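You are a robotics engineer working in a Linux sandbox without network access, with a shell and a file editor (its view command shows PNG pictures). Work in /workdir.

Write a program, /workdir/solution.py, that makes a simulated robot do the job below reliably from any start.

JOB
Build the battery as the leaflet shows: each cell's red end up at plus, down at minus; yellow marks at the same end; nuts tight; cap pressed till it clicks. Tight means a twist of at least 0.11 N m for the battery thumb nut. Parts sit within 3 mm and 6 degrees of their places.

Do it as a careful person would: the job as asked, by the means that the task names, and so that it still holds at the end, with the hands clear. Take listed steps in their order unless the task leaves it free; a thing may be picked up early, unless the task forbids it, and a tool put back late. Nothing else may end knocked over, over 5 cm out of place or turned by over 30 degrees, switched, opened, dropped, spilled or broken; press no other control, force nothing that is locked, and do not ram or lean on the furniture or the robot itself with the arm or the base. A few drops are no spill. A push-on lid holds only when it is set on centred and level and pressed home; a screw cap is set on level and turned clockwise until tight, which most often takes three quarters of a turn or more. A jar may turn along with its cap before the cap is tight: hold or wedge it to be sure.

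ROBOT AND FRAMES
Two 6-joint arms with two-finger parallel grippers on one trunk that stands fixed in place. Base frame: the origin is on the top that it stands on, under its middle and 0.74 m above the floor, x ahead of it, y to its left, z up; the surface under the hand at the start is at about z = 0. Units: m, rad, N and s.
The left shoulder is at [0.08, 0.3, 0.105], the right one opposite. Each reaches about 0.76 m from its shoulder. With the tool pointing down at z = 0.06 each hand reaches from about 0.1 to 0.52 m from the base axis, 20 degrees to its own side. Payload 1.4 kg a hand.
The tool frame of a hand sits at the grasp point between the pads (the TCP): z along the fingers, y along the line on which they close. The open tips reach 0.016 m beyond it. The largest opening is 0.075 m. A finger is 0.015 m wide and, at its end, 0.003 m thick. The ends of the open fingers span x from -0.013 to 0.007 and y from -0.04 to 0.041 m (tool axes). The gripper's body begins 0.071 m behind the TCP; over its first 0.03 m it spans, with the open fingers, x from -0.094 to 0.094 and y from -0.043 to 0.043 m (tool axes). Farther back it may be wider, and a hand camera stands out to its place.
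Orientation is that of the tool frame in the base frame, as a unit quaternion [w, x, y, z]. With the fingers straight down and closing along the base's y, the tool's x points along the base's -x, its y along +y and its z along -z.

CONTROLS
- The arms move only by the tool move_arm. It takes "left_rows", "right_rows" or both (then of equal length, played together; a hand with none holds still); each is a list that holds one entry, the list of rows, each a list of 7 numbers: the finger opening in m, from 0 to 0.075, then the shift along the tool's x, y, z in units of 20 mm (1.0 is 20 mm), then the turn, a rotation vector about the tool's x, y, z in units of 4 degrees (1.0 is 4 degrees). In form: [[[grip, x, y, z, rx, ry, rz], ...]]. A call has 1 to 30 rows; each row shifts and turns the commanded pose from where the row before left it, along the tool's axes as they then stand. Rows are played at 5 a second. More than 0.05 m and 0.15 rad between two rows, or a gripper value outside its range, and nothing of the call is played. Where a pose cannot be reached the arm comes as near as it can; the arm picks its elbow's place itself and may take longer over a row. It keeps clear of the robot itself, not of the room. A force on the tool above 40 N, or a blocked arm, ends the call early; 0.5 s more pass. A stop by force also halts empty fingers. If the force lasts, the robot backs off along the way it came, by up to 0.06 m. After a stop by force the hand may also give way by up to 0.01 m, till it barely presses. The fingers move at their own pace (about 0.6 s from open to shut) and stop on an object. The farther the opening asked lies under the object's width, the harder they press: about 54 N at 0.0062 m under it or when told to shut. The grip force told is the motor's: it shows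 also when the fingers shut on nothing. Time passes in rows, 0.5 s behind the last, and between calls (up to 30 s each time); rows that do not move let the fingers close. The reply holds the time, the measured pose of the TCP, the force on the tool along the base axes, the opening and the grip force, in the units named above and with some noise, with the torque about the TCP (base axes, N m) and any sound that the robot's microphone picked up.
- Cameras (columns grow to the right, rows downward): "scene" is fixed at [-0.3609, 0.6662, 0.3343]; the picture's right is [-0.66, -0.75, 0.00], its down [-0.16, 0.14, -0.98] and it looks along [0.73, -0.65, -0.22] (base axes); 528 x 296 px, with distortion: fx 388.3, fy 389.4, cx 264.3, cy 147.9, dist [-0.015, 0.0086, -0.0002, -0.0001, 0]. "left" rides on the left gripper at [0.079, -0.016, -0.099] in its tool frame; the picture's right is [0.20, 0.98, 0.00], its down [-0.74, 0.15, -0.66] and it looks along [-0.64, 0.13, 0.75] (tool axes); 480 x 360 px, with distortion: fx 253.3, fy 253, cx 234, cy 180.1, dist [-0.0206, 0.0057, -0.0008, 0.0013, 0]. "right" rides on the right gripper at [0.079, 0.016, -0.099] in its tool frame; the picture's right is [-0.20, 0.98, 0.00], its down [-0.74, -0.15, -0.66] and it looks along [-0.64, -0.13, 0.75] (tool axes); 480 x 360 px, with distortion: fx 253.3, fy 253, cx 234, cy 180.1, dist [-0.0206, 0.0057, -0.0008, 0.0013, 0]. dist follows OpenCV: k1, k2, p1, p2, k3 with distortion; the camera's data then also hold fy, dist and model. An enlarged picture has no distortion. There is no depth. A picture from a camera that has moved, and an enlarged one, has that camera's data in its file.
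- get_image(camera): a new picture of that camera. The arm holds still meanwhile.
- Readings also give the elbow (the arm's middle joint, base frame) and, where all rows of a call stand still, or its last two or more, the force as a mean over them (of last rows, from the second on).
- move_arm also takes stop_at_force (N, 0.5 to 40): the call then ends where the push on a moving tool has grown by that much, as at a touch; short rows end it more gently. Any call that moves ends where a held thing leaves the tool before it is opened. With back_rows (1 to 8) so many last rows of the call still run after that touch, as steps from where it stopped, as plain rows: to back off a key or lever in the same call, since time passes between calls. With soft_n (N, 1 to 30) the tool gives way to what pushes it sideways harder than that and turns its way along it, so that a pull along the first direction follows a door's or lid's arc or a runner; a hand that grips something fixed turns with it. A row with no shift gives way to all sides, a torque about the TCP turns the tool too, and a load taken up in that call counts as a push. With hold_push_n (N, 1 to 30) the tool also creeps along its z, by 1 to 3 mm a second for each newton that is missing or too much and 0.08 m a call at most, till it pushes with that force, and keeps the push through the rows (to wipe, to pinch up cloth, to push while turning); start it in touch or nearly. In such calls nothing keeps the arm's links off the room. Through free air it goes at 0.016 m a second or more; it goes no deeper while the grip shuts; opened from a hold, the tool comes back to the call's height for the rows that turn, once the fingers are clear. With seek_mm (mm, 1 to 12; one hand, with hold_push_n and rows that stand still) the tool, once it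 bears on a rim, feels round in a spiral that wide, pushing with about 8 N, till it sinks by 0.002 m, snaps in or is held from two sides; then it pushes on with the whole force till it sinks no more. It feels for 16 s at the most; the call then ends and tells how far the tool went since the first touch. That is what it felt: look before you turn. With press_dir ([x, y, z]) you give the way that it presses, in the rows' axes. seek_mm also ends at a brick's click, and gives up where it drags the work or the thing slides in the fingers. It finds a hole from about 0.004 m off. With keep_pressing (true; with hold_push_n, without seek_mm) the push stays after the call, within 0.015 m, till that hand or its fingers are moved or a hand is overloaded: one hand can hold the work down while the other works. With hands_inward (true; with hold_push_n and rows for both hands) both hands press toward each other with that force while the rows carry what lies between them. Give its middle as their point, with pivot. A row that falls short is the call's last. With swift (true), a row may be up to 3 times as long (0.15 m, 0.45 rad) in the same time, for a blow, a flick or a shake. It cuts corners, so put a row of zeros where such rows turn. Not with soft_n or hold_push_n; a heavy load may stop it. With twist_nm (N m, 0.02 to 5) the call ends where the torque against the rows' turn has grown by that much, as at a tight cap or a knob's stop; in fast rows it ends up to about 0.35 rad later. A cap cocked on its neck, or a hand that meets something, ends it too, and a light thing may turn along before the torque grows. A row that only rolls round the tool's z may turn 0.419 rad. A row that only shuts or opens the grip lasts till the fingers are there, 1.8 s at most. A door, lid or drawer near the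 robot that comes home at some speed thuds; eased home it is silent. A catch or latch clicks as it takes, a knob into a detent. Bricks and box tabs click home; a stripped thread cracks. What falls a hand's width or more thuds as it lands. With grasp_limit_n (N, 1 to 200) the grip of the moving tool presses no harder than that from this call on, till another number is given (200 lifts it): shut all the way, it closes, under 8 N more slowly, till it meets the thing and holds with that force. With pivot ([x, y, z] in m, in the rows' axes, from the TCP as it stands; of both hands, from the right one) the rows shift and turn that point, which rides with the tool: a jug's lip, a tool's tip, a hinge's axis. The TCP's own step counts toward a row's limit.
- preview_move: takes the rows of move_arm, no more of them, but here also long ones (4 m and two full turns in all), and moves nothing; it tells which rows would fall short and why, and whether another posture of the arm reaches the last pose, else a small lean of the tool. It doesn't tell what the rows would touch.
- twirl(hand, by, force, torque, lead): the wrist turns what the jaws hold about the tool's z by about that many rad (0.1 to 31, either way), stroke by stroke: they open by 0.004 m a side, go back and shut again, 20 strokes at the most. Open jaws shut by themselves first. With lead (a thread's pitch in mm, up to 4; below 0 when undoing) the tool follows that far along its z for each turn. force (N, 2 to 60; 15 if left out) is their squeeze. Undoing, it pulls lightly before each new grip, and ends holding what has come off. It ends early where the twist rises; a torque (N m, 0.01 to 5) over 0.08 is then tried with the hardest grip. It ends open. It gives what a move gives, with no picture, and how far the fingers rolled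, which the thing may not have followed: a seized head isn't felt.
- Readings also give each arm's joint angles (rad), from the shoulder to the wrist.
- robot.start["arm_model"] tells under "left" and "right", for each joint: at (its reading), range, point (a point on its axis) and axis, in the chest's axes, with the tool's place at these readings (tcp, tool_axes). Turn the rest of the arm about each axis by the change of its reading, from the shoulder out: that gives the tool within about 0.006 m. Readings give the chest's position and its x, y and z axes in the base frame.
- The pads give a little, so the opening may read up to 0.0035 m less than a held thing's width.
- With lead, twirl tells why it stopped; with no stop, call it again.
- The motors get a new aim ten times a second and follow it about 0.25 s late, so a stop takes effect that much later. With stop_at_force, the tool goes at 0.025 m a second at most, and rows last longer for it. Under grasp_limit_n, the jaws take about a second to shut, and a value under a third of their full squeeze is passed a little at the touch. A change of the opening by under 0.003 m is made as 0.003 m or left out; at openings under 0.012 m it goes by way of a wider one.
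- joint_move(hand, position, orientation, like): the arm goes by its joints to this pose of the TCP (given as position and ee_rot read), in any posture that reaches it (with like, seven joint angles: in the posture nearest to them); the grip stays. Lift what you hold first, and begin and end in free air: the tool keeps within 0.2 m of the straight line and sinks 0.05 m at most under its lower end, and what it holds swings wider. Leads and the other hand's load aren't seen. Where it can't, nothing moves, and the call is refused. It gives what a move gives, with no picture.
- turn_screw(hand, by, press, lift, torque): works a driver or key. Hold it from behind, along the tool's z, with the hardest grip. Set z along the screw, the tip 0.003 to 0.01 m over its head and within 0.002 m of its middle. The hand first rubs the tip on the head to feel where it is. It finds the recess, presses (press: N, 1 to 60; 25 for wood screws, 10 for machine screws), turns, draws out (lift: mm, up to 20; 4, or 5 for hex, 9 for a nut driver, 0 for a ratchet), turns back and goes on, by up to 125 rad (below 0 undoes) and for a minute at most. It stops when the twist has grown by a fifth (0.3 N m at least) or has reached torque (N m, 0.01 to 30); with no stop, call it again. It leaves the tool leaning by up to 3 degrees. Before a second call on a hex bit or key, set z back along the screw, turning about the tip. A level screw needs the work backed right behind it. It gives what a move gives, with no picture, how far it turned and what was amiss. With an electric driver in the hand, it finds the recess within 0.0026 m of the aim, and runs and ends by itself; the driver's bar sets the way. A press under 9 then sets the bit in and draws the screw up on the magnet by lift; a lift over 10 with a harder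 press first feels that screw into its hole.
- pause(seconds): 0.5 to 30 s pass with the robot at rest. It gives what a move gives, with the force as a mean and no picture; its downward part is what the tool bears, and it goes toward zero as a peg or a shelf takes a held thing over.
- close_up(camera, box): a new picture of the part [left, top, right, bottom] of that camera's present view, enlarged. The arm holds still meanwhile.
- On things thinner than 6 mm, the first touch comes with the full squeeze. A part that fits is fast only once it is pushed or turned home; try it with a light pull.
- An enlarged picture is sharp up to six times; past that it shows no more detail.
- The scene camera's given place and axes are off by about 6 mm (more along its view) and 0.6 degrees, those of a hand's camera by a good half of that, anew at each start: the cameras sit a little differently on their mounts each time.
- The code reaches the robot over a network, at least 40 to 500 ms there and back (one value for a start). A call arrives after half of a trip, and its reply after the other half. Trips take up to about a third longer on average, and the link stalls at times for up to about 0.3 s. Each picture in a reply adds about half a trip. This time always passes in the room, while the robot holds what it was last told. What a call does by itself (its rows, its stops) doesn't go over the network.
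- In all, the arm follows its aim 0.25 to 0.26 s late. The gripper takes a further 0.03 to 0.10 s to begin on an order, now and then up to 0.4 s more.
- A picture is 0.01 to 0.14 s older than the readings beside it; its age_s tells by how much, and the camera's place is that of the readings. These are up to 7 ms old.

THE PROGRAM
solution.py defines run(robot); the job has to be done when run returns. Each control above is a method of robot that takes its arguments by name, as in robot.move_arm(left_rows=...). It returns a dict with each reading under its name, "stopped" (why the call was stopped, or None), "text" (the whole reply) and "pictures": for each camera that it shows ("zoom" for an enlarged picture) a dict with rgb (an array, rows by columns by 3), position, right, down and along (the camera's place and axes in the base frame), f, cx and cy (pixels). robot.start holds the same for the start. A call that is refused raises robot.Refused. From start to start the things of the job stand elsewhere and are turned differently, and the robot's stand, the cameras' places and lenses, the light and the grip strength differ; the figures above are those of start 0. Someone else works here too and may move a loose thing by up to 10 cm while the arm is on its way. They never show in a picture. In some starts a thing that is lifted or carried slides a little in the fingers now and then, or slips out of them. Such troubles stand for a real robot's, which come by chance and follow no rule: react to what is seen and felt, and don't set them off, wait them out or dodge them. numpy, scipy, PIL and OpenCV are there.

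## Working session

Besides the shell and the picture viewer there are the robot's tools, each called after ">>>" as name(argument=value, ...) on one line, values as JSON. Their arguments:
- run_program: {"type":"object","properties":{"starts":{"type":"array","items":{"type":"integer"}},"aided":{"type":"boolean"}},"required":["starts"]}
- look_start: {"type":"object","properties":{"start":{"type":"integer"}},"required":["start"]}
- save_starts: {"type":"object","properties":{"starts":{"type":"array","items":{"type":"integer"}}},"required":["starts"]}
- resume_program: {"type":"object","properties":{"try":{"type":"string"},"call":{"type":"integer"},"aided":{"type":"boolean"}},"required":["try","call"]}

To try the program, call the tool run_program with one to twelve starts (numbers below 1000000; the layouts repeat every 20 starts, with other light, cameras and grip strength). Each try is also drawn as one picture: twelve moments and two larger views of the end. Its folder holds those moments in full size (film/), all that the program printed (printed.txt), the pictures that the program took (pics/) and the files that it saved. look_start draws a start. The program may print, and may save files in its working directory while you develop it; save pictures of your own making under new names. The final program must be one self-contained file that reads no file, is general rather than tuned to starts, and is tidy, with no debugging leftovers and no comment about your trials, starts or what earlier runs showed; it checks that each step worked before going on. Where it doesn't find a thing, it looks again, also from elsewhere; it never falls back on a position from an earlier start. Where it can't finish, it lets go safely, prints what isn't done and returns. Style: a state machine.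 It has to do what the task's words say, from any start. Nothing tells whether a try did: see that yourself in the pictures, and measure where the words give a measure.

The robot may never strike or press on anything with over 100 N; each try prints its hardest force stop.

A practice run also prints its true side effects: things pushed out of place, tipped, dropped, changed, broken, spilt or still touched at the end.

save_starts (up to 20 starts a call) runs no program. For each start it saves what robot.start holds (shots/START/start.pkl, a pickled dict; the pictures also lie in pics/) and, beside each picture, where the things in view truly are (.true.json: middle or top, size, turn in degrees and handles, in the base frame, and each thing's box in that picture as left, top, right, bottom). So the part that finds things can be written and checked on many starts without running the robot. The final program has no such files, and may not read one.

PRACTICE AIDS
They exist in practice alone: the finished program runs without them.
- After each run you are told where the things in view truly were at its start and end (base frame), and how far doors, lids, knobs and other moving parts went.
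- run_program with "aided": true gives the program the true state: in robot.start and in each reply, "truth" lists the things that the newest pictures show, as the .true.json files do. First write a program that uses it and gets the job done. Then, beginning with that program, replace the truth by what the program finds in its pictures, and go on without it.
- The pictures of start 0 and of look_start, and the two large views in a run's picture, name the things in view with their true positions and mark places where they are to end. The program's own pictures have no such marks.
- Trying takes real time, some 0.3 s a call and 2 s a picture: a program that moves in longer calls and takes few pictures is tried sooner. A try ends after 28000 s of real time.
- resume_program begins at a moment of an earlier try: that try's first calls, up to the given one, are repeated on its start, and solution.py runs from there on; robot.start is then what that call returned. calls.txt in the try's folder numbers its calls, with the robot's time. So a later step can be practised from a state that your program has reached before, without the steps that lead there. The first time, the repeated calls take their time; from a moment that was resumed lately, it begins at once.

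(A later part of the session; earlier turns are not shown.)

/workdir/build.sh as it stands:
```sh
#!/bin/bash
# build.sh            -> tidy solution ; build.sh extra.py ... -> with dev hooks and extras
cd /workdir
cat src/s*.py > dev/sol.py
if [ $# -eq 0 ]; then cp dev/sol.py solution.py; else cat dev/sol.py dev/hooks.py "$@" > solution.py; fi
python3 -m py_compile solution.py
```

```bash
cd /workdir; cat src/s8_job.py
```

```text
# ---------------------------------------------------------------------------------------------
# The job

class Step:
    """A part and its place on the cradle; heights are those of the part's underside.

    The part comes by way of a spot aside of its place to the height where it enters.  A small part
    is first rested on a ledge there.  The fingers have room down to the release height.
    """

    def __init__(self, name, kind, at, seat, entry, aside, ledge=0, release=None, upturned=False):
        self.name, self.kind, self.aside, self.ledge = name, kind, np.r_[aside, 0] * MM, ledge * MM
        self.seat, self.entry, self.release = seat * MM, entry * MM, (release or seat) * MM
        self.base = frame(np.r_[at, 0] * MM)
        if upturned:
            self.base = self.base @ frame(kind.high[2] * EZ, math.pi * EX)

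    def place(self, cradle, height):
        return cradle.pose @ frame(height * EZ) @ self.base


STEPS = [
    *[Step(f'cell {number + 1}', CELL, (x, y), 4, CRADLE_TOP, (0, 1.6 * y), release=17.5, upturned=not is_plus((x, y)))
      for number, (x, y) in enumerate(POCKETS)],
    Step('top holder', HOLDER, (0, 0), 67, ROD_TOP, (0, 45)),
    *[Step(f'link bar {number + 1}', BAR, (-12.5, y), 77, 81, (0, 0.75 * y), ledge=81, release=78.5)
      for number, y in enumerate((12.5, -12.5))],
    Step('terminal block', BLOCK, (22, 0), 77, 81, (13, 0), ledge=81),
    Step('cover', COVER, (0, 0), 81, 99, (0, 45)),
    *[Step(f'thumb nut {number + 1}', NUT, (x, 0), 91, ROD_TOP, (aside, 0), ledge=91)
      for number, (x, aside) in enumerate(((ROD_X, -55), (-ROD_X, 25)))],
    Step('dust cap', CAP, (22, 0), 91, 99, (-25, 0), ledge=91)]
NUT_STEPS = [step for step in STEPS if step.kind is NUT]
THREAD_START, THREAD_PITCH = 94.4 * MM, 0.7 * MM
LEAST_RUN, RUN_DOWN, BED_DOWN, MOST_RUN = 28.0, 36.3, 40.3, 60.0
FIRM_STOPS = 2
CAP_SNAP = 93 * MM
NUT_OPENING = 0.029
SEARCH_REACH = 5.5 * MM
HOVER = 0.109
DITHER = np.array([(0, 0, 0), (0, 0, 0), (1, 0, 0), (-1, 0, 0), (0, 1, 0), (0, -1, 0)]) * MM
PATIENCE = 14


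class Job:
    """The state machine: each state does its work and gives the next one."""

    def __init__(self, robot):
        self.link = Link(robot)
        self.arms = self.link.arms
        self.room = Room(self.arms)
        self.eyes = Eyes(self.link, self.room)
        self.planner = Planner(self.room, self.eyes)
        self.hands = Hands(self.room, self.eyes)
        self.build, self.put_off = [], []
        self.part = self.stance = None
        self.turned, self.stops, self.bedded = {}, {}, set()
        self.surveyed = self.cradle_placed = self.cradle_lost = False
        self.setbacks = self.misses = 0

    @property
    def cradle(self):
        return self.build[0]

    @property
    def step(self):
        return STEPS[len(self.build) - 1]

    @property
    def holder(self):
        return next((arm for arm in self.arms if arm.held), None)

    def run(self, state=None):
        state = state or self.survey
        while state:
            try:
                state = state()
            except Setback as setback:
                print(f'Setback: {setback}.')
                self.setbacks += 1
                state = self.recover if self.setbacks < PATIENCE else self.give_up

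    def survey(self):
        """Looks round from high up, maps the fixtures and finds the cradle."""
        for arm in self.arms:
            for swing in (arm.home[0], 35 * DEG, 75 * DEG):
                arm.follow([arm.joints, np.r_[swing, RAISED]])
                self.eyes.shoot(arm)
            arm.follow([arm.joints, arm.home])
        self.room.things = []
        self.eyes.map_fixtures()
        likely = sorted((guess for view in self.eyes.wide_views for guess in guesses(view, CRADLE, on_level)),
                        key=lambda guess: -guess[0])
        for view in self.eyes.sweep([pose[:3, 3] for _, pose in likely[:2]] or [0.3 * EX]):
            self.build = detect(view, CRADLE, self.room.besides(), on_level, self.room.doubt)[:1]
            if self.build:
                self.room.things.append(self.cradle)
                return self.calibrate
        raise Setback('the cradle was not found')

    def calibrate(self):
        self.eyes.calibration.forget_place(self.cradle.pose)
        for arms, count, doubt in ((self.arms, 3, 0.015), (self.arms[::-1], 6, 0.005)):
            for arm in arms:
                self.eyes.calibrate(arm, self.cradle, count)
            self.eyes.map_fixtures()
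            self.room.doubt = doubt
        self.eyes.refit_trays()
        self.surveyed = True
        return self.take_stock

    def take_stock(self):
        self.eyes.search([tray.middle for tray in self.room.of_kind(KIT_TRAY, CELL_TRAY)], PARTS)
        return self.choose_part

    def place_cradle(self):
        """Draws the empty cradle a little nearer if a rod stands at the edge of reach."""
        place = self.planner.handier_place(self.cradle)
        way = place and self.planner.search(self.cradle, [Place(self.cradle.pose), place], None)
        if way:
            self.surveyed = False
            try:
                self.hands.seize(self.cradle, way[0])
                self.hands.lift(self.cradle, way[0])
                self.hands.set_down(way[1])
            finally:
                self.hands.lower(way[0].arm)
            self.sight_build(way[0].arm)
        self.surveyed = self.cradle_placed = True
        return self.choose_part

    def choose_part(self):
        """Picks what is to be done next, and the loose part for it."""
        if not self.cradle_placed:
            return self.place_cradle
        if len(self.stops) < len(self.turned):
            return self.run_down
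        if len(self.stops) == len(NUT_STEPS) and min(self.stops.values()) < FIRM_STOPS:
            return self.tighten if len(self.bedded) == len(NUT_STEPS) else self.bed_down
        if len(self.build) > len(STEPS):
            return self.finish
        kind = self.step.kind
        if kind in self.eyes.lacking():
            self.eyes.search([(self.part or self.cradle).middle], [kind])
        loose = [thing for thing in self.room.of_kind(kind) if thing not in self.build]
        if not loose:
            self.eyes.mirages.clear()
            raise Setback(f'no {kind.name} was found')
        up = self.step.base[:3, 2]
        self.part = min(loose, key=lambda thing: (self.put_off.count(thing),
                                                  length(thing.middle - self.cradle.middle) - thing.pose[:3, 2] @ up))
        return self.take

    def take(self):
        try:
            way = self.planner.plan(self.part, self.goal(self.step))
        except Setback:
            self.eyes.forget(self.part)
            raise
        self.hands.seize(self.part, way[0])
        return self.carry if self.hands.lift(self.part, way[0]) else self.prise

    def prise(self):
        """Frees a cell that is wedged between a socket and the rim of its tray."""
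        self.put_off.append(self.part)
        stance, side = self.planner.stance_to_rock(self.part)
        self.hands.seize(self.part, stance)
        self.hands.rock(stance.arm, self.part, side)
        if not self.hands.lift(self.part, stance):
            raise Setback('the cell is still wedged in its tray')
        return self.carry

    def carry(self):
        """Brings the held part to the cradle, or sets it down where it can be taken anew."""
        arm = self.holder
        try:
            way = self.planner.plan(self.part, self.goal(self.step), regrasp=self.misses % 4 == 3 or arm.holds_askew)
        except Setback:
            self.hands.set_down(self.planner.put_aside(arm))
            self.room.things.remove(self.part)
            raise
        self.stance = way[0]
        if len(way) > 1:
            self.hands.set_down(self.stance)
            self.misses += self.misses % 4 == 3
            return self.take
        self.hands.go(arm, shifted(self.stance.tool, self.stance.place.offsets[-1]))
        self.hands.check_hold(arm)
        self.sight_build(arm)
        arm.settle(shifted(self.tool_at(self.step.entry + 9 * MM), self.aside(self.step)), 3 * MM, 2)
        return self.gauge if self.step.ledge else self.insert

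    def gauge(self):
        """Rests a small part on the build, since a picture alone leaves its distance in doubt."""
        arm, step, aside = self.holder, self.step, self.aside(self.step)
        arm.glide(shifted(self.tool_at(step.ledge + 4 * MM), aside))
        arm.sink(self.height() - step.ledge, 4, beyond=6 * MM)
        self.sight_build(arm)
        self.eyes.measure_hold(arm)
        self.eyes.gauge_hold(arm, self.height() - step.ledge)
        arm.ease()
        arm.settle(shifted(self.tool_at(step.entry + 9 * MM), aside), 3 * MM, 2)
        return self.insert

    def insert(self):
        """Lines the part up with its place and feels it in."""
        arm, step = self.holder, self.step
        arm.settle(self.tool_at(step.entry + 9 * MM), 1.5 * MM)
        if step.kind is NUT:
            self.hands.turn(arm, self.part.middle, WIND_BACK, self.build)
        arm.steer(self.tool_at(step.entry + 4 * MM))
        if step.kind not in (HOLDER, COVER):
            self.sight_build(arm)
        arm.steer(self.tool_at(step.entry + 0.5 * MM) @ frame(DITHER[self.misses % len(DITHER)]), 1.2 * MM)
        fingers_land = step.entry - apply(inverse(arm.hold), TIP_Z * EZ)[2]
        depths = {CELL: (step.release, 0), BAR: (np.clip(fingers_land + 0.5 * MM, step.seat, step.release), 3 * MM),
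                  NUT: (THREAD_START, 2 * MM), CAP: (CAP_SNAP, 2 * MM)}
        depth, beyond = depths.get(step.kind, (step.seat, 3 * MM))
        if arm.sink(self.height() - depth, 4, beyond, SEARCH_REACH) > 2 * MM:
            self.miss()
        return {NUT: self.start_thread, CAP: self.press}.get(step.kind, self.release)

    def start_thread(self):
        """Turns the nut on to its rod under a light push, and tries it with a light pull."""
        arm, step = self.holder, self.step
        self.turned[step] = self.hands.turn(arm, self.part.middle, START, self.build)[0]
        heights = []
        for rise in (0, 7 * MM):
            arm.rise(rise)
            self.sight_build(arm)
            heights.append(self.height())
        if heights[1] - heights[0] > 2 * MM:
            del self.turned[step]
            self.miss()
        arm.glide(shifted(arm.pose, -5 * MM * EZ), 2 * MM)
        return self.release

    def press(self):
        """Pushes the cap down, harder each time, till it clicks."""
        arm, clicks = self.holder, self.link.clicks
        for push in (14, 24, 34):
            joints = arm.joints
            arm.shift_push(joints, 0, push)
            arm.shift_push(joints, push, 0)
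            if self.link.clicks > clicks:
                return self.release
        self.miss()

    def release(self):
        arm, step = self.holder, self.step
        self.hands.let_go(arm, self.stance.opening, 0.02)
        self.part.pose = step.place(self.cradle, self.seat(step))
        self.build.append(self.part)
        return self.check

    def check(self):
        """Makes sure that the part that was let go sits in its place."""
        step = STEPS[len(self.build) - 2]
        if not self.is_in_place(step):
            self.build.remove(self.part)
            self.turned.pop(step, None)
            raise Setback(f'the {step.name} does not sit in its place')
        self.setbacks = self.misses = 0
        for arm in self.arms:
            arm.barred.clear()
        return self.choose_part

    def run_down(self):
        """Turns a nut till it is just short of the cover, which a single nut would tilt."""
        step = next(step for step in self.turned if step not in self.stops)
        stance, stalls = self.reach_nut(step), 0
        while self.turned[step] < RUN_DOWN and stalls < 3:
            angle, resisted = self.turn_nut(step, stance, RUN, RUN_DOWN + 0.15 - self.turned[step])
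            stalls = stalls + 1 if resisted or angle < 0.3 else 0
        self.hands.let_go(stance.arm, NUT_OPENING, 0.02)
        if self.turned[step] < LEAST_RUN:
            raise Setback(f'the {step.name} does not run down')
        self.stops[step] = 0
        return self.choose_part

    def bed_down(self):
        """Turns the nuts on by turns while the fingertips press the cover down, so that no play is left under it."""
        step = min((step for step in NUT_STEPS if step not in self.bedded), key=self.turned.get)
        stance = self.reach_nut(step)
        if self.turn_nut(step, stance, BED)[1] or self.turned[step] > BED_DOWN:
            self.bedded.add(step)
        self.hands.let_go(stance.arm, NUT_OPENING, 0.02)
        return self.choose_part

    def tighten(self):
        """Twists the nuts slowly and by turns, with the fingertips clear of the cover, till each stands fast twice."""
        step = min(self.stops, key=self.stops.get)
        if self.turned[step] > MOST_RUN:
            return self.give_up
        stance = self.reach_nut(step)
        resisted = self.turn_nut(step, stance, CREEP)[1]
        stops = self.stops.pop(step)
        self.stops[step] = stops + 1 if resisted else 0
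        self.hands.let_go(stance.arm, NUT_OPENING, 0.02)
        return self.choose_part

    def finish(self):
        """Looks over the parts on top once more, and parks the arms."""
        astray = [step.name for step in STEPS[-4:] if not self.is_in_place(step)]
        for arm in self.arms:
            self.room.park(arm)
        print('Not in place: ' + ', '.join(astray) if astray else 'The battery is built.')

    def recover(self):
        """Gets the hands clear, and goes on from what is held and what is known."""
        if self.holder and self.step in self.turned:
            return self.release
        for arm in self.arms:
            self.hands.clear(arm)
        if not self.surveyed:
            return self.survey
        if self.cradle_lost:
            self.eyes.find_build(self.build)
            self.cradle_lost = False
        return self.carry if self.holder else self.choose_part

    def give_up(self):
        """Sets down what is held, parks the arms and tells what is left."""
        for arm in self.arms:
            try:
                if arm.held and self.step in self.turned:
                    self.hands.let_go(arm, NUT_OPENING)
                self.hands.clear(arm)
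                if arm.held:
                    self.hands.set_down(self.planner.put_aside(arm))
                self.room.park(arm)
            except Setback as setback:
                print(f'Setback: {setback}.')
        left = [step.name for step in STEPS[max(len(self.build) - 1, 0):]]
        left += [f'tightening {step.name}' for step in NUT_STEPS if self.stops.get(step, 0) < FIRM_STOPS]
        print('Not done:', ', '.join(left))

    def aside(self, step):
        """From a part's place to the spot that it comes by; a plate comes from the side of the nearer arm."""
        aside = self.cradle.pose[:3, :3] @ step.aside
        if step.kind in (HOLDER, COVER):
            aside *= np.sign(aside @ min((arm.foot - self.cradle.middle for arm in self.arms), key=length))
        return aside

    def goal(self, step):
        rise, aside = (step.entry - step.release) * EZ, self.aside(step)
        offsets = [rise + 3 * MM * EZ, rise + 9 * MM * EZ + aside]
        if step.kind is not CELL:
            offsets.append((HOVER - step.release) * EZ + aside)
        return Place(step.place(self.cradle, step.release), 0, offsets, 8 * DEG, (2.5 * MM,))

    def seat(self, step):
        """The height at which a part that is let go comes to rest."""
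        if step in self.turned:
            return max(step.seat, THREAD_START - THREAD_PITCH * self.turned[step] / (2 * math.pi))
        return step.seat

    def tool_at(self, height):
        """The tool pose that holds the part over its place."""
        place = self.part.kind.alike(self.step.place(self.cradle, height), self.part.pose)
        return place @ inverse(self.holder.hold)

    def height(self):
        return self.holder.pose[2, 3] - self.tool_at(0)[2, 3]

    def sight_build(self, arm):
        if not self.eyes.track_build(self.eyes.shoot(arm, apply(self.cradle.pose, CRADLE.corners)), self.build):
            self.cradle_lost = True
            raise Setback('the cradle is no longer where it was')

    def is_in_place(self, step):
        """Whether a part on the build shows at its place, from where the hand is or else from elsewhere."""
        arm, part = self.stance.arm, self.build[STEPS.index(step) + 1]
        for attempt in range(3):
            if attempt:
                eye = apply(arm.pose, arm.camera[:3, 3])
                view = self.eyes.look(apply(self.cradle.pose, CRADLE.corners), self.build, near=0.24, avoid=[eye])
                arm = view.arm if view else arm
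            part.pose = step.place(self.cradle, self.seat(step))
            self.sight_build(arm)
            place = part.pose
            view = self.eyes.shoot(arm, around(part.middle, part.kind.radius + 0.005))
            seen = self.eyes.refit(view, [part], frame(part.middle), spread(0.5, 1.5), spread(4, 8))
            part.pose = part.kind.alike(part.pose, place)
            strays = length(apply(part.pose, part.kind.hull) - apply(place, part.kind.hull)).max()
            tilted = part.kind in (BAR, BLOCK) and lean(inverse(place) @ part.pose) > 3.5 * DEG
            if seen and strays < 2.5 * MM and not tilted:
                part.pose = place
                return True
        return False

    def miss(self):
        self.misses += 1
        raise Setback(f'the {self.step.name} did not go in')

    def nut_of(self, step):
        nut = self.build[STEPS.index(step) + 1]
        nut.pose = NUT.alike(step.place(self.cradle, self.seat(step)), nut.pose)
        return nut

    def reach_nut(self, step):
        """Brings an open hand over a nut that is on its rod."""
        stance = self.planner.stance_to_turn(self.nut_of(step))
        stance.arm.set_grip(NUT_OPENING)
        self.hands.go(stance.arm, backed_off(stance.tool, 0.02))
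        return stance

    def turn_nut(self, step, stance, stroke, most=np.inf):
        """Takes a new grip on a nut and turns it by one stroke; gives the angle and whether it resisted."""
        arm, hold = stance.arm, inverse(stance.tool) @ stance.place.pose

        def tool(height):
            return shifted(NUT.alike(self.nut_of(step).pose, arm.pose @ hold) @ inverse(hold), height * EZ)

        arm.settle(tool(14 * MM), 2.5 * MM)
        self.hands.turn(arm, self.nut_of(step).middle, WIND_BACK, self.build)
        self.sight_build(arm)
        arm.settle(tool(8 * MM), 2 * MM, 2)
        arm.settle(tool(stroke.rise), 0.8 * MM)
        self.hands.grip(arm, self.nut_of(step), stance.width, NUT_OPENING)
        angle, resisted = self.hands.turn(arm, apply(arm.pose, hold[:3, 3]), stroke, self.build, most)
        self.turned[step] += angle
        arm.set_grip(NUT_OPENING)
        return angle, resisted


def run(robot):
    Job(robot).run()
```

```bash
cd /workdir; cat src/s7_hands.py; cat src/s6_plan.py
```

```text
# ---------------------------------------------------------------------------------------------
# Taking things, setting them down and turning them

class Stroke:
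    """A turn of the hand, under a push that keeps the work from turning along.

    It goes by legs of so many rows, each row by the pace, and ends where it meets the twist.
    The fingers take the nut higher than is usual by the rise.
    """

    def __init__(self, angle, pace=0.141, leg=30, push=0, twist=5, rise=0.0):
        self.angle, self.pace, self.leg, self.push, self.twist, self.rise = angle, pace, leg, push, twist, rise


WIND_BACK = Stroke(-4.2)
START = Stroke(4.2, twist=0.18)
RUN = Stroke(4.2, leg=5, push=20, twist=0.15)
BED = Stroke(2.2, 0.05, leg=7, push=30, twist=0.25, rise=-2 * MM)
CREEP = Stroke(1.4, 0.014, leg=12, push=25, twist=0.3, rise=3 * MM)
IDLE_TWIST = 0.1
TURNED_ALONG = 6 * DEG
ROCKING_PUSH = 6
SLACK_GRIP, FULL_GRIP = 3, 200


class Hands:
    def __init__(self, room, eyes):
        self.room, self.eyes = room, eyes

    def go(self, arm, tool):
        (joints,), (room,), _ = arm.solve(tool)
        if room < 0:
            raise Setback(f'the {arm.side} arm cannot reach far enough')
        self.room.give_way_to(arm)
        self.room.travel(arm, joints)

    def grip(self, arm, thing, width, opening):
        arm.set_grip(0)
        if not width - 4.5 * MM < arm.gap < width + 2 * MM:
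            self.let_go(arm, opening)
            raise Setback(f'the fingers missed the {thing.kind.name}')

    def seize(self, thing, stance):
        """Looks at a thing from just above, and grips it."""
        arm, planned = stance.arm, thing.pose
        arm.set_grip(stance.opening)
        self.go(arm, backed_off(stance.tool))
        self.eyes.track(arm, thing)
        tool = thing.kind.alike(thing.pose, planned) @ inverse(planned) @ stance.tool
        if np.any(np.abs(change(stance.tool, tool)) > spread(8, 8)):
            raise Setback(f'the {thing.kind.name} lies otherwise than was thought')
        arm.settle(backed_off(tool, 0.014), 2 * MM, 2)
        arm.glide(backed_off(tool, 0.007))
        arm.steer(tool, 2.5 * MM, tool[:3, 2])
        self.grip(arm, thing, stance.width, stance.opening)
        arm.hold = arm.first_hold = inverse(arm.pose) @ thing.pose

    def lift(self, thing, stance):
        """Lifts a gripped thing and measures how it is held; gives False, and lets go, if its tray comes along."""
        arm, start = stance.arm, stance.arm.pose
        if self.room.rim_beside(thing) is not None:
            foot = thing.middle * (1, 1, 0) + 0.012 * EZ
            before = self.eyes.shoot(arm, around(foot, 0.04))
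            arm.glide(shifted(start, 0.018 * EZ), 0.007)
            if self.eyes.ground_follows(before, thing, foot):
                arm.sink(arm.pose[2, 3] - start[2, 3], 4)
                self.let_go(arm, stance.opening)
                return False
        arm.held, arm.width = thing, stance.width
        arm.glide(shifted(start, (LIFT + 2 * MM) * EZ), 0.007)
        self.check_hold(arm)
        return True

    def rock(self, arm, cell, side):
        """Leans a gripped cell over on its edge, which raises its foot, and rights it at that height."""
        leans = leaning(cell, side, 13)
        joints = arm.solve(leans @ arm.pose)[0]
        arm.shift_push(joints[0], 0, ROCKING_PUSH)
        arm.move(arm.rows_through(arm.pushing(joints, ROCKING_PUSH)))
        arm.shift_push(joints[-1], ROCKING_PUSH, 0)
        foot = apply(arm.pose @ arm.hold @ inverse(cell.pose), cell.middle * (1, 1, 0) + TRAY_FLOOR * EZ)
        righting = frame(foot + 3 * MM * EZ) @ frame(turn=-turn_of(leans)) @ frame(-foot)
        arm.move(arm.rows_through([arm.read_pose, *arm.solve(righting @ arm.pose)[2]]))
        cell.pose = arm.pose @ arm.hold

    def feel_hold(self, arm):
        """Makes sure that a thing is still held; if it has slipped out, it is to be searched for."""
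        thing = arm.held
        arm.play(arm.still(3))
        if arm.gap < 3 * MM:
            arm.held = None
            self.room.things.remove(thing)
            raise Setback(f'the {thing.kind.name} has slipped out of the fingers')

    def check_hold(self, arm):
        self.feel_hold(arm)
        self.eyes.measure_hold(arm)

    def let_go(self, arm, opening, distance=BACK_OFF):
        """Opens in two stages, so that a round thing comes to rest between the fingers, and backs off."""
        arm.ease()
        if arm.held and opening > arm.gap + 8 * MM:
            arm.set_grip(arm.gap + 4 * MM)
            arm.play(arm.still(3))
        arm.held = None
        arm.set_grip(opening)
        arm.play(arm.still(3))
        arm.settle(backed_off(arm.pose, distance), 5 * MM, 2)

    def clear(self, arm):
        """Lifts a hand straight out of the work, with what it carries but nothing else."""
        if arm.grip == 0 and not arm.held:
            arm.set_grip(arm.gap + 0.008)
        if arm.held:
            self.feel_hold(arm)
        lowest = self.room.arm_clearance(arm, arm.joints)[1][0]
        if lowest < CLUTTER_TOP:
            arm.rise(CLUTTER_TOP + 0.01 - lowest)

    def set_down(self, stance):
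        arm, thing = stance.arm, stance.arm.held
        self.go(arm, shifted(stance.tool, LIFT * EZ))
        self.check_hold(arm)
        place = thing.kind.alike(stance.place.pose, thing.pose)
        tool = place @ inverse(arm.hold)
        arm.settle(shifted(tool, 0.012 * EZ), 2 * MM, 2)
        arm.glide(shifted(tool, 0.005 * EZ))
        arm.sink(arm.pose[2, 3] - tool[2, 3], 4.5, beyond=4 * MM)
        place[:2, 3] += arm.pose[:2, 3] - tool[:2, 3]
        self.let_go(arm, stance.opening)
        thing.pose = place

    def lower(self, arm):
        """Sets what a hand may still hold straight down on the table."""
        if arm.held:
            arm.sink(apply(arm.held.pose, arm.held.kind.hull)[:, 2].min(), 4.5, beyond=4 * MM)
            self.let_go(arm, FULL_GAP)

    def slide_down(self, arm, joints, push):
        """Pushes with a slack grip, so that the fingers slide down a nut and their tips bear on what is under it."""
        try:
            arm.set_grip(0, grasp_limit_n=SLACK_GRIP)
            arm.shift_push(joints, 0, push)
        finally:
            arm.set_grip(0, grasp_limit_n=FULL_GRIP)

    def turn(self, arm, axis, stroke, build, most=np.inf):
        """Turns the hand clockwise round an upright axis, as far as it can go in a stroke.

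        Gives the angle turned, and whether it met the twist or the build turned along.
        """
        start, stood = arm.pose, build[0].pose
        angle = min(stroke.angle, most)
        angles = np.linspace(0, angle, 1 + math.ceil(abs(angle) / stroke.pace))
        joints, room, _ = arm.solve(turned_about(axis, angles) @ start)
        free = (room > JOINT_MARGIN) & (self.room.arm_clearance(arm, joints, build)[0] > 0.004).all(1)
        count = np.argmin(np.r_[free[1:], False])
        if not count and stroke is not WIND_BACK:
            raise Setback(f'the {arm.side} arm has no room to turn')
        commands = arm.pushing(joints, stroke.push)
        if stroke is BED:
            self.slide_down(arm, joints[0], stroke.push)
        else:
            arm.shift_push(joints[0], 0, stroke.push)
        done, stopped, resisted = 0, None, False
        while done < count and not resisted:
            first, done = done, min(done + stroke.leg, count)
            stopped = arm.play(arm.rows_through(commands[first:done + 1]), twist_nm=stroke.twist)
            resisted = bool(stopped) or arm.twist > stroke.twist + IDLE_TWIST
            if stroke in (BED, CREEP) or stroke is RUN and resisted:
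                seen = self.eyes.follow_build(arm, build, axis, angles[done - first])
                resisted |= not seen or heading(inverse(build[0].pose) @ stood) > TURNED_ALONG
        if not stopped:
            arm.shift_push(joints[done], stroke.push, 0)
        arm.ease()
        if stopped and 'torque grew' not in stopped:
            raise Setback(f'the {arm.side} arm was {stopped}')
        half = angles[done] / 2
        return half - heading(spin(half) @ arm.pose @ inverse(start)), resisted


# ---------------------------------------------------------------------------------------------
# Planning how to hold a thing, and where to set it down for a new hold

STEEPEST = 62 * DEG
BACK_OFF = 0.03
LIFT = 0.028
REGRASP_COST = 10
EASY_REACH = 0.385


class Grips:
    """The ways to hold a kind of thing: tool poses in its frame, with their widths and costs.

    Each spot gives a height on the thing's z, the axis that the fingers close along, the side
    that the hand comes from, the width held and a cost.
    """

    def __init__(self, kind, *spots):
        rows = []
        for height, closing, side, width, cost in spots:
            hand = hand_spheres((width + 3) * MM)
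            for angle in np.arange(-90, 91, 15) * DEG:
                z = -side * spin(angle, closing)[:3, 2]
                for y in (closing, -closing):
                    for bite, extra in ((4.5 * MM, 0), (2 * MM, 1.5)):
                        pose = frame_of_axes(np.cross(y, z), y, z, height * MM * EZ - (TIP_Z - bite) * z)
                        if np.all(Thing(kind, frame()).distance(apply(pose, hand[:, :3])) > hand[:, 3]):
                            rows.append((pose, width * MM, cost + extra))
        self.poses, self.widths, self.costs = (np.array(column) for column in zip(*rows))
        self.spins = spin(np.arange(0, 360, 360 / (kind.symmetry or 24)) * DEG)


GRIPS = {kind: Grips(kind, *spots) for kind, spots in {
    CRADLE: [(28, EY, 1, 58, 0)],
    CELL: [(63.5, EY, 1, 21, 0), (6.5, EY, -1, 21, 0)],
    HOLDER: [(9, EY, 1, 58, 0)],
    COVER: [(8, EY, 1, 58, 0)],
    BAR: [(9.5, EY, 1, 11, 0), (9.5, EX, 1, 26, 1)],
    BLOCK: [(19, EX, 1, 8, 0), (19, EY, 1, 16, 1), (8, EX, 1, 16, 0.5), (8, EY, 1, 42, 1)],
    NUT: [(9, EY, 1, 17.4, 0), (12, EY, 1, 17.4, 3)],
    CAP: [(9, EX, 1, 14, 0), (9, EY, 1, 22, 0.5)]}.items()}


def backed_off(tool, distance=BACK_OFF):
    return tool @ frame(-distance * EZ)


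def leaning(cell, side, count):
    """The motions by which a standing cell leans farther and farther to a side, on the edge of its foot."""
    edge = cell.middle * (1, 1, 0) + TRAY_FLOOR * EZ + CELL.high[0] * side
    return frame(edge) @ spin(np.linspace(0, 52 * DEG, count), np.cross(EZ, side)) @ frame(-edge)


class Place:
    """Where a hand takes a thing or lets go of it.

    The thing gets there by the offsets, the last one first.  The hand may lean by up to the
    given angle there, and opens by one of the margins on each side.
    """

    def __init__(self, pose, cost=0.0, offsets=(LIFT * EZ,), steepest=STEEPEST, margins=(6 * MM, 3.5 * MM)):
        self.pose, self.cost, self.offsets, self.steepest, self.margins = pose, cost, offsets, steepest, margins


class Stance:
    """An arm's tool pose and opening at a place."""

    def __init__(self, place, arm, tool, width, margin):
        self.place, self.arm, self.tool, self.width = place, arm, tool, width
        self.opening = min(width + 2 * margin, FULL_GAP)


class Planner:
    """Searches the graph of places and holds for the way that takes a thing to its goal."""

    def __init__(self, room, eyes):
        self.room, self.eyes, self.arms = room, eyes, room.arms
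        self.recent = []

    def relays(self, thing, target, count, rests=None):
        """Free places, well within the table, where the thing could be set down."""
        near, wide = (cv2.blur(self.eyes.green, (size, size)) for size in (11, 35))
        reach = np.array([length(FLOOR_GRID - arm.foot) for arm in self.arms])
        good = (near > 0.3) & (wide > 0) & (reach.min(0) > 0.17) & (reach.min(0) < 0.42) & (FLOOR_GRID[..., 0] > 0.1)
        spots, odds = FLOOR_GRID[good], np.where(reach.max(0) < 0.45, 4.0, 1.0)[good]
        places = []
        for number, rest in enumerate((rests or thing.kind.rests) if len(spots) else []):
            chosen = spots[RANDOM.choice(len(spots), 4 * count, p=odds / odds.sum())]
            poses = frame(chosen) @ spin(RANDOM.uniform(0, 2 * math.pi, len(chosen))) @ rest
            gaps = self.room.clearance(apply(poses, thing.kind.hull), 0.0, [thing], floor=False)
            costs = REGRASP_COST + (number > 0) + 150 * np.maximum(0.03 - gaps, 0) + 5 * length(chosen - target)
            places += [Place(poses[k], costs[k]) for k in np.flatnonzero(gaps > 0.015)[:count]]
        return places

    def rate(self, arm, thing, place, tools, width, least):
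        """The best of some tool poses at a place, and what its nearness to limits and things costs."""
        ways = [tools, backed_off(tools, BACK_OFF if place.steepest == STEEPEST else 0.01)]
        ways += [shifted(tools, offset) for offset in place.offsets]
        joints, room, _ = arm.solve(np.concatenate(ways))
        poses, centres, radii = arm.spheres(joints)
        links = self.room.clearance(centres[:, 1:], radii[1:], [thing])
        body = self.room.robot_clearance(arm, poses, centres, radii, parked=True)
        room, links, body = (values.reshape(len(ways), -1).min(0) for values in (room, links, body))
        best = np.inf, None
        for number, margin in enumerate(place.margins):
            closing = np.vstack([hand_spheres(width + share * margin) for share in (0.4, 1.2)])
            hand = np.r_[hand_spheres(min(width + 2 * margin, FULL_GAP)), closing[closing[:, 2] > 7 * MM]]
            points = apply(poses, hand[:, :3])
            slack = 0.03 * np.maximum(length(hand[:, :3] - TIP_Z * EZ) - 0.02, 0)
            gaps = self.room.clearance(points, hand[:, 3] + slack, [thing]).reshape(len(ways), -1).min(0)
            costs = number + 0.7 * np.maximum(3 - gaps / MM, 0) + 0.15 * np.maximum(12 - room / DEG, 0)
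            costs += 0.3 * length((joints[:len(tools)] - arm.home) * JOINT_WEIGHTS)
            costs += 0.5 * np.maximum(10 - body / MM, 0)
            costs[(gaps < least) | (room < JOINT_MARGIN) | (links < 5 * MM) | (body < -0.03)] = np.inf
            if costs.min() < best[0]:
                best = costs.min(), Stance(place, arm, tools[costs.argmin()], width, margin)
        return best

    def search(self, thing, places, holder, regrasp=False, least=1.2 * MM):
        """Stances along the cheapest way from the first place, or from the hand that holds it, to the last.

        A new hold keeps the hand at the least distance from other things.
        """
        grips = GRIPS[thing.kind]
        holds = [(arm, k) for arm in self.arms for k in range(len(grips.poses))]
        poses, widths, prices = grips.poses, grips.widths, grips.costs
        if holder:
            holds.append((holder, len(poses)))
            poses, widths = np.r_[poses, [inverse(holder.hold)]], np.r_[widths, holder.width]
            prices = np.r_[prices, 0]
        nodes = {hold: len(places) + k for k, hold in enumerate(holds)}
        costs = np.full((len(places) + len(holds),) * 2, np.inf)
        turned = (grips.spins[:, None] @ poses).reshape(-1, 4, 4)
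        candidates = {}
        for number, place in enumerate(places):
            rise = place.pose[2, :3] @ turned[:, :3, :3]
            slant = np.abs(rise[:, 1])
            level = slant < max(0.14, slant.min() + 0.01, 0.6 * abs(math.sin(2 * lean(place.pose))))
            level |= (slant < 0.4) & (np.arange(len(turned)) % len(poses) == len(grips.poses))
            usable = np.flatnonzero(level & (-rise[:, 2] > math.cos(place.steepest)))
            if not len(usable):
                continue
            tools, grip = place.pose @ turned[usable], usable % len(poses)
            price = prices[grip] + 2 * (1 + rise[usable, 2]) + 3 * slant[usable] + place.cost / 2 + 0.5
            for arm in self.arms:
                near = arm.nominal_joints(inverse(arm.error(arm.home)) @ tools)[1] > -JOINT_MARGIN
                for k in np.unique(grip[near]):
                    if (arm, k) in nodes:
                        edge, own = (number, nodes[arm, k]), near & (grip == k)
                        costs[edge] = costs[edge[::-1]] = price[own].min()
                        distance = least if k < len(grips.poses) else -1.5 * MM
                        candidates[edge] = arm, thing, place, tools[own], widths[k], distance
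        if regrasp:
            costs[-1, len(places) - 1] = costs[len(places) - 1, -1] = np.inf
        start, stances = len(costs) - 1 if holder else 0, {}
        for _ in range(600):
            distances, previous = dijkstra(costs, indices=len(places) - 1, return_predecessors=True)
            if np.isinf(distances[start]):
                break
            path = [start]
            while path[-1] != len(places) - 1:
                path.append(previous[path[-1]])
            edges = [(min(pair), max(pair)) for pair in zip(path, path[1:])]
            if all(edge in stances for edge in edges):
                return [stances[edge] for edge in edges]
            for edge in set(edges) - set(stances):
                extra, stances[edge] = self.rate(*candidates[edge])
                costs[edge] = costs[edge[::-1]] = costs[edge] + extra
        return None

    def plan(self, thing, goal, regrasp=False):
        """Stances that take a thing to its goal, from where it lies or from the hand that holds it."""
        holder = next((arm for arm in self.arms if arm.held is thing), None)
        first = [] if holder else [Place(thing.pose)]
        way = self.search(thing, first + [goal], holder, regrasp)
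        if not way and self.recent:
            way = self.search(thing, first + self.recent + [goal], holder, regrasp)
        for count, least in ((30, 1.2 * MM), (100, 1.2 * MM), (60, 0.0)):
            way = way or self.search(thing, first + self.relays(thing, goal.pose[:3, 3], count) + [goal],
                                     holder, regrasp, least)
        if not way:
            raise Setback(f'no way was found to bring the {thing.kind.name} to its place')
        self.recent = [stance.place for stance in way[1::2][:None if holder else -1]]
        return way

    def handier_place(self, cradle):
        """A free place close by from which one arm reaches both rods with ease, if it does not already."""
        moves = RANDOM.uniform(-1, 1, (400, 3)) * (np.arange(400) > 0)[:, None]
        poses = frame(moves * (0.035, 0.035, 0)) @ cradle.pose @ spin(moves[:, 2] * 15 * DEG)
        rods = apply(poses, np.outer((ROD_X, -ROD_X), EX) * MM)
        excess = np.min([length(rods - arm.foot).max(1) for arm in self.arms], axis=0) - EASY_REACH
        gaps = self.room.clearance(apply(poses, CRADLE.hull), 0.0, [cradle], floor=False)
        costs = np.maximum(excess + 0.015, 0) + 3 * np.maximum(0.025 - gaps, 0) + 0.002 * length(moves)
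        return Place(poses[costs.argmin()]) if excess[0] > 0 and costs.argmin() else None

    def stance_to_turn(self, thing):
        """The best stance with the fingers straight down on a round thing."""
        grips = GRIPS[thing.kind]
        straight = np.argmin(grips.costs + grips.poses[:, 2, 2])
        tools, width = thing.pose @ grips.spins @ grips.poses[straight], grips.widths[straight]
        place = Place(thing.pose, 0, (0.02 * EZ,), 0, (3 * MM,))
        _, stance = min((self.rate(arm, thing, place, tools, width, -1 * MM) for arm in self.arms),
                        key=lambda rated: rated[0])
        if not stance:
            raise Setback(f'the {thing.kind.name} is out of reach')
        return stance

    def stance_to_rock(self, cell):
        """A stance from which a cell can be leaned along the rim of its tray, and the side to lean it to."""
        grips, skip = GRIPS[CELL], [cell, *self.room.of_kind(CELL_TRAY)]
        tools = (cell.pose @ grips.spins[:, None] @ grips.poses[grips.costs == 0]).reshape(-1, 4, 4)
        tools = tools[(tools[:, 2, 2] < -math.cos(35 * DEG)) & (tools[:, 2, 3] > cell.middle[2])]
        options = [(np.inf, None, None)]
        for side in np.outer((1, -1), self.room.rim_beside(cell)):
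            leans = leaning(cell, side, 5)
            if self.room.clearance(apply(leans @ cell.pose, CELL.hull), 0.0, skip, floor=False).min() < 0:
                continue
            for arm in self.arms:
                joints, room, _ = arm.solve(leans[:, None] @ tools)
                free = room > JOINT_MARGIN
                if free.any():
                    free[free] = (self.room.arm_clearance(arm, joints[free], skip)[0] > 0.003).all(1)
                usable = tools[free.reshape(len(leans), -1).all(0)]
                if len(usable):
                    options.append((*self.rate(arm, cell, Place(cell.pose), usable, grips.widths[0], 0.0), side))
        _, stance, side = min(options, key=lambda option: option[0])
        if not stance:
            raise Setback('there is no room to rock the wedged cell')
        return stance, side

    def put_aside(self, arm):
        """A stance at which a hand can set down what it holds: on a face, or else as it hangs."""
        thing = arm.held
        for rests in (thing.kind.rests, [thing.kind.resting(frame(turn=turn_of(thing.pose)))]):
            for place in sorted(self.relays(thing, arm.pose[:3, 3], 30, rests), key=lambda place: place.cost):
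                way = self.search(thing, [place], arm)
                if way:
                    return way[0]
        raise Setback(f'no place was found to set down the {thing.kind.name}')
```

```bash
cd /workdir; cat tmp/g2.py; cat dev/res.sh; cat dev/hooks.py
```

```text
"""g2.py LAYOUTS : plans every step offline on the true layout"""
import sys; sys.path.insert(0,'/workdir/tmp')
from g1 import *
for n in map(int,sys.argv[1:]):
    link,room,eyes=layout(n); J=Job.__new__(Job); J.link,J.arms,J.room,J.eyes=link,link.arms,room,eyes; J.planner=Planner(room,eyes); J.build=room.of_kind(CRADLE)[:1]; J.turned={}; s=f'{n}: '; T=0
    for a in link.arms: link.reading=dict(link.reading); j=np.array(link.reading[a.side+'_joint angles']); j[JOINTS]=a.home; link.reading[a.side+'_joint angles']=j
    for step in STEPS:
        loose=[t for t in room.of_kind(step.kind) if t not in J.build]; up=step.base[:3,2]
        if not loose: s+='- '; J.build.append(Thing(step.kind,step.place(J.cradle,step.seat))); room.things.append(J.build[-1]); continue
        t=min(loose,key=lambda thing: length(thing.middle-J.cradle.middle)-thing.pose[:3,2]@up); t0=time.time()
        try: w=J.planner.plan(t,J.goal(step)); s+='%s%d '%(w[-1].arm.side[0],len(w)//2)
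        except Setback: s+='NONE(%s) '%step.name
        T+=time.time()-t0; t.pose=step.place(J.cradle,step.seat); J.build.append(t)
        if step.kind is NUT:
            try:
                st=J.planner.stance_to_turn(t); an=np.arange(-30,31)*.14; jj,rm,_=st.arm.solve(turned_about(t.middle,an)@st.tool); ok=(rm>JOINT_MARGIN)&(room.arm_clearance(st.arm,jj,J.build)[0]>.004).all(1)
                s+='[%s%.1f] '%(st.arm.side[0],.14*(np.argmin(np.r_[ok[30:],False])+np.argmin(np.r_[ok[30::-1],False])-2))
            except Setback: s+='NOTURN '
    print(s,'%.0fs'%T,flush=True)
#!/bin/bash
# res.sh RUN CALL STATE [extra files] : build a solution that resumes from a checkpoint
cd /workdir; run=$1; call=$2; st=$3; shift 3
python3 -c "
import base64,zlib
print('RESUME=',repr(('$st' if '$st'!='-' else None,$call,base64.b64encode(zlib.compress(open('runs/$run/ck/$call.pkl','rb').read())).decode())))" > tmp/resume.py
./build.sh tmp/resume.py "$@"


# ---- dev only
import pickle, time, os, sys, traceback, functools
np.set_printoptions(precision=4,suppress=True,linewidth=200)
LOGF=open('dev.txt','w'); T0=time.time(); REC=[None]
def say(*a): print(*a,file=LOGF,flush=True)
def r1(v,s=MM,d=1): return np.round(np.asarray(v)/s,d).tolist()
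class Rec:
    def __init__(s,robot,n0=0): s.r=robot; s.log=[('start',{},robot.start)]; s.start=robot.start; s.Refused=robot.Refused; s.truth=None; s.n=n0; s.views=[]; REC[0]=s
    def __getattr__(s,n):
        if n.startswith('__'): raise AttributeError(n)
        def f(**k):
            s.n+=1
            try: r=getattr(s.r,n)(**k)
            except s.Refused as e:
                s.log.append((n,k,{'refused':str(e)})); say('  REFUSED',s.n,e); raise
            s.log.append((n,k,r)); s.truth=r.get('truth',s.truth)
            opts={a:b for a,b in k.items() if not a.endswith('_rows') and a not in('camera','box')}
            extra={a:b for a,b in r.items() if b and not a.startswith(('left','right','chest')) and a not in('t','pictures','truth','text')}
            if 'torque grew' in str(extra): extra={}
            if extra or (opts and list(opts) not in (['stop_at_force'],['twist_nm'])): say('   #%d'%s.n,n,opts,str(extra)[:330])
            return r
        return f
    def save(s): pickle.dump(s.log,open('log.pkl','wb'))
KINDS={k.name:k for k in globals().copy().values() if isinstance(k,Kind)}
class Pk(pickle.Pickler):
    def persistent_id(s,o):
        if isinstance(o,Kind): return ('kind',o.name)
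        if isinstance(o,Rec): return ('rec',)
        if isinstance(o,Step): return ('step',STEPS.index(o))
        if isinstance(o,View): return ('none',)
        if isinstance(o,type) and globals().get(o.__name__) is o: return ('class',o.__name__)
class Upk(pickle.Unpickler):
    def persistent_load(s,p): return KINDS[p[1]] if p[0]=='kind' else STEPS[p[1]] if p[0]=='step' else REC[0] if p[0]=='rec' else globals()[p[1]] if p[0]=='class' else None
def dump(o,f):
    with open(f,'wb') as h: Pk(h,protocol=4).dump(o)
def wrap(cls,name,before=None,after=None):
    f=getattr(cls,name)
    @functools.wraps(f)
    def g(*a,**k):
        if before: before(*a,**k)
        r=f(*a,**k)
        if after: after(r,*a,**k)
        return r
    setattr(cls,name,g)
def print(*a,**k):
    import builtins
    if 'file' not in k: say('  !!',*a)
    if 'file' in k or not str(a[0]).startswith('Setback') or LOUD: builtins.print(*a,**k)
    else:
        SB.append(a[0])
        if len(SB)>=STOP[0] and len(set(SB[-STOP[0]:]))==1: builtins.print('ABORT',a[0]); raise Abort
class Abort(BaseException): pass
LOUD=0; SB=[]; STOP=[5]
def _state(name):
    def before(job):
        rec=REC[0]
        say('%s #%d t%.0f r%.0f'%(name,rec.n,job.link.reading['t'],time.time()-T0),job.step.name if 0<len(job.build)<=len(STEPS) and name in('choose_part',) else '')
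        if name not in('survey',):
            os.makedirs('ck',exist_ok=True); rd=job.link.reading; job.link.reading=None; gr=job.eyes.green; job.eyes.green=(gr*100).astype(np.int8); tr=job.__dict__.pop('state',None)
            dump((job,name),'ck/%d.pkl'%rec.n); job.link.reading=rd; job.eyes.green=gr
            if tr: job.state=tr
    wrap(Job,name,before)
FITS=[]
wrap(Fit,'__init__',after=lambda r,f,*a,**k: FITS.append(f) or (len(FITS)>20 and FITS.pop(0)))
def _refit(r,eyes,view,things,pivot,*sp):
    f=FITS[-1]; say('   #%d refit %s %.2f n%d'%(REC[0].n,things[0].kind.name.split()[-1],r,f.count),r1(f.step[:3]),r1(f.step[3:6],DEG),'wide' if len(FITS)>1 and FITS[-2].things is things else '')
    REC[0].views.append((REC[0].n,things[0].kind.name,view.tool.copy(),view.pose.copy(),view.arm.gap,[(t.kind.name,t.pose.copy(),t in things) for t in eyes.room.things]))
wrap(Eyes,'refit',after=_refit)
wrap(Planner,'plan',after=lambda w,p,t,g,**k: say('   plan',t.kind.name,' '.join('%s%.0f(%.0f,%.0f)'%(x.arm.side[0],180-lean(x.tool)/DEG,*x.place.pose[:2,3]*100) for x in w)))
wrap(Eyes,'search',after=lambda r,e,*a,**k: say('   stock',' '.join('%s(%.0f,%.0f,%.0f)%.2f'%(t.kind.name.split()[-1],*t.middle/MM,getattr(t,"merit",0)) for t in e.room.things),'lacking',[k.name for k in e.lacking()]))
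RESUME=None
def run(robot):
    for n in [n for n,f in vars(Job).items() if n in STATES]: _state(n)
    rec=Rec(robot,RESUME[1] if RESUME else 0)
    try:
        if RESUME:
            import io,base64,zlib
            job,name=Upk(io.BytesIO(zlib.decompress(base64.b64decode(RESUME[2])))).load(); job.link.reading=robot.start; job.eyes.wide_views=[]; job.__dict__.setdefault('put_off',[]); job.__dict__.setdefault('bedded',set()); job.eyes.green=job.eyes.green.astype(np.float32)/100
            job.run(getattr(job,RESUME[0] or name))
        else: job=Job(rec); job.run()
    except Abort: pass
    except Exception: say(traceback.format_exc()); print('CRASH')
    finally: __import__('builtins').print(len(SB),'setbacks'); rec.save(); pickle.dump(rec.views,open('views.pkl','wb')); say('end #%d r%.0f'%(rec.n,time.time()-T0))
STATES='prise survey place_cradle calibrate take_stock choose_part take carry insert recover tighten press check finish give_up release start_thread run_down bed_down gauge'.split()
def _sink(r,arm,*a,**k): say('   sink left',r1(r),'F',arm.link.reading[arm.side+'_contact_force'][2])
wrap(Arm,'sink',after=_sink)
def _fr0(arm,*a):
    SP[:]=[arm,arm.pose,[]]
def _fr1(r,arm,*a):
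    say('   spiral',r,len(SP[2])-1,SP[2][:-1] if SPV else SP[2][-2]); SP[0]=None
SP=[None]*3; SPV=0
wrap(Arm,'feel_round',_fr0,_fr1)
wrap(Arm,'move',after=lambda r,arm,*a: SP[0] is arm and SP[2].append(r1(arm.pose[:3,3]-SP[1][:3,3])+[arm.link.reading[arm.side+'_contact_force'][2]]))
wrap(Eyes,'gauge_hold',before=lambda e,arm,d: say('   gauge',r1(d),'F',arm.link.reading[arm.side+'_contact_force'][2]))
def _stroke(r,h,arm,axis,stroke,*a):
    if stroke is not WIND_BACK: say('   ','creep' if stroke is CREEP else 'bed' if stroke is BED else 'run',round(r[0],2),'STOP' if r[1] else '')
wrap(Hands,'turn',after=_stroke)
def _hold(f,eyes,arm):
    say('   #%d hold %s %.2f n%d'%(REC[0].n,arm.held.kind.name.split()[-1],f.support,f.count),r1(f.step[:3]),r1(f.step[3:6],DEG),'' if f.things[0] is arm.held else 'slid')
    view=VIEW[0]; REC[0].views.append((REC[0].n,arm.held.kind.name,view.tool.copy(),view.pose.copy(),arm.gap,[(t.kind.name,t.pose.copy(),t is arm.held) for t in eyes.room.things]))
wrap(Eyes,'measure_hold',after=_hold)
VIEW=[None]
wrap(Eyes,'shoot',after=lambda v,*a,**k: VIEW.__setitem__(0,v))
```

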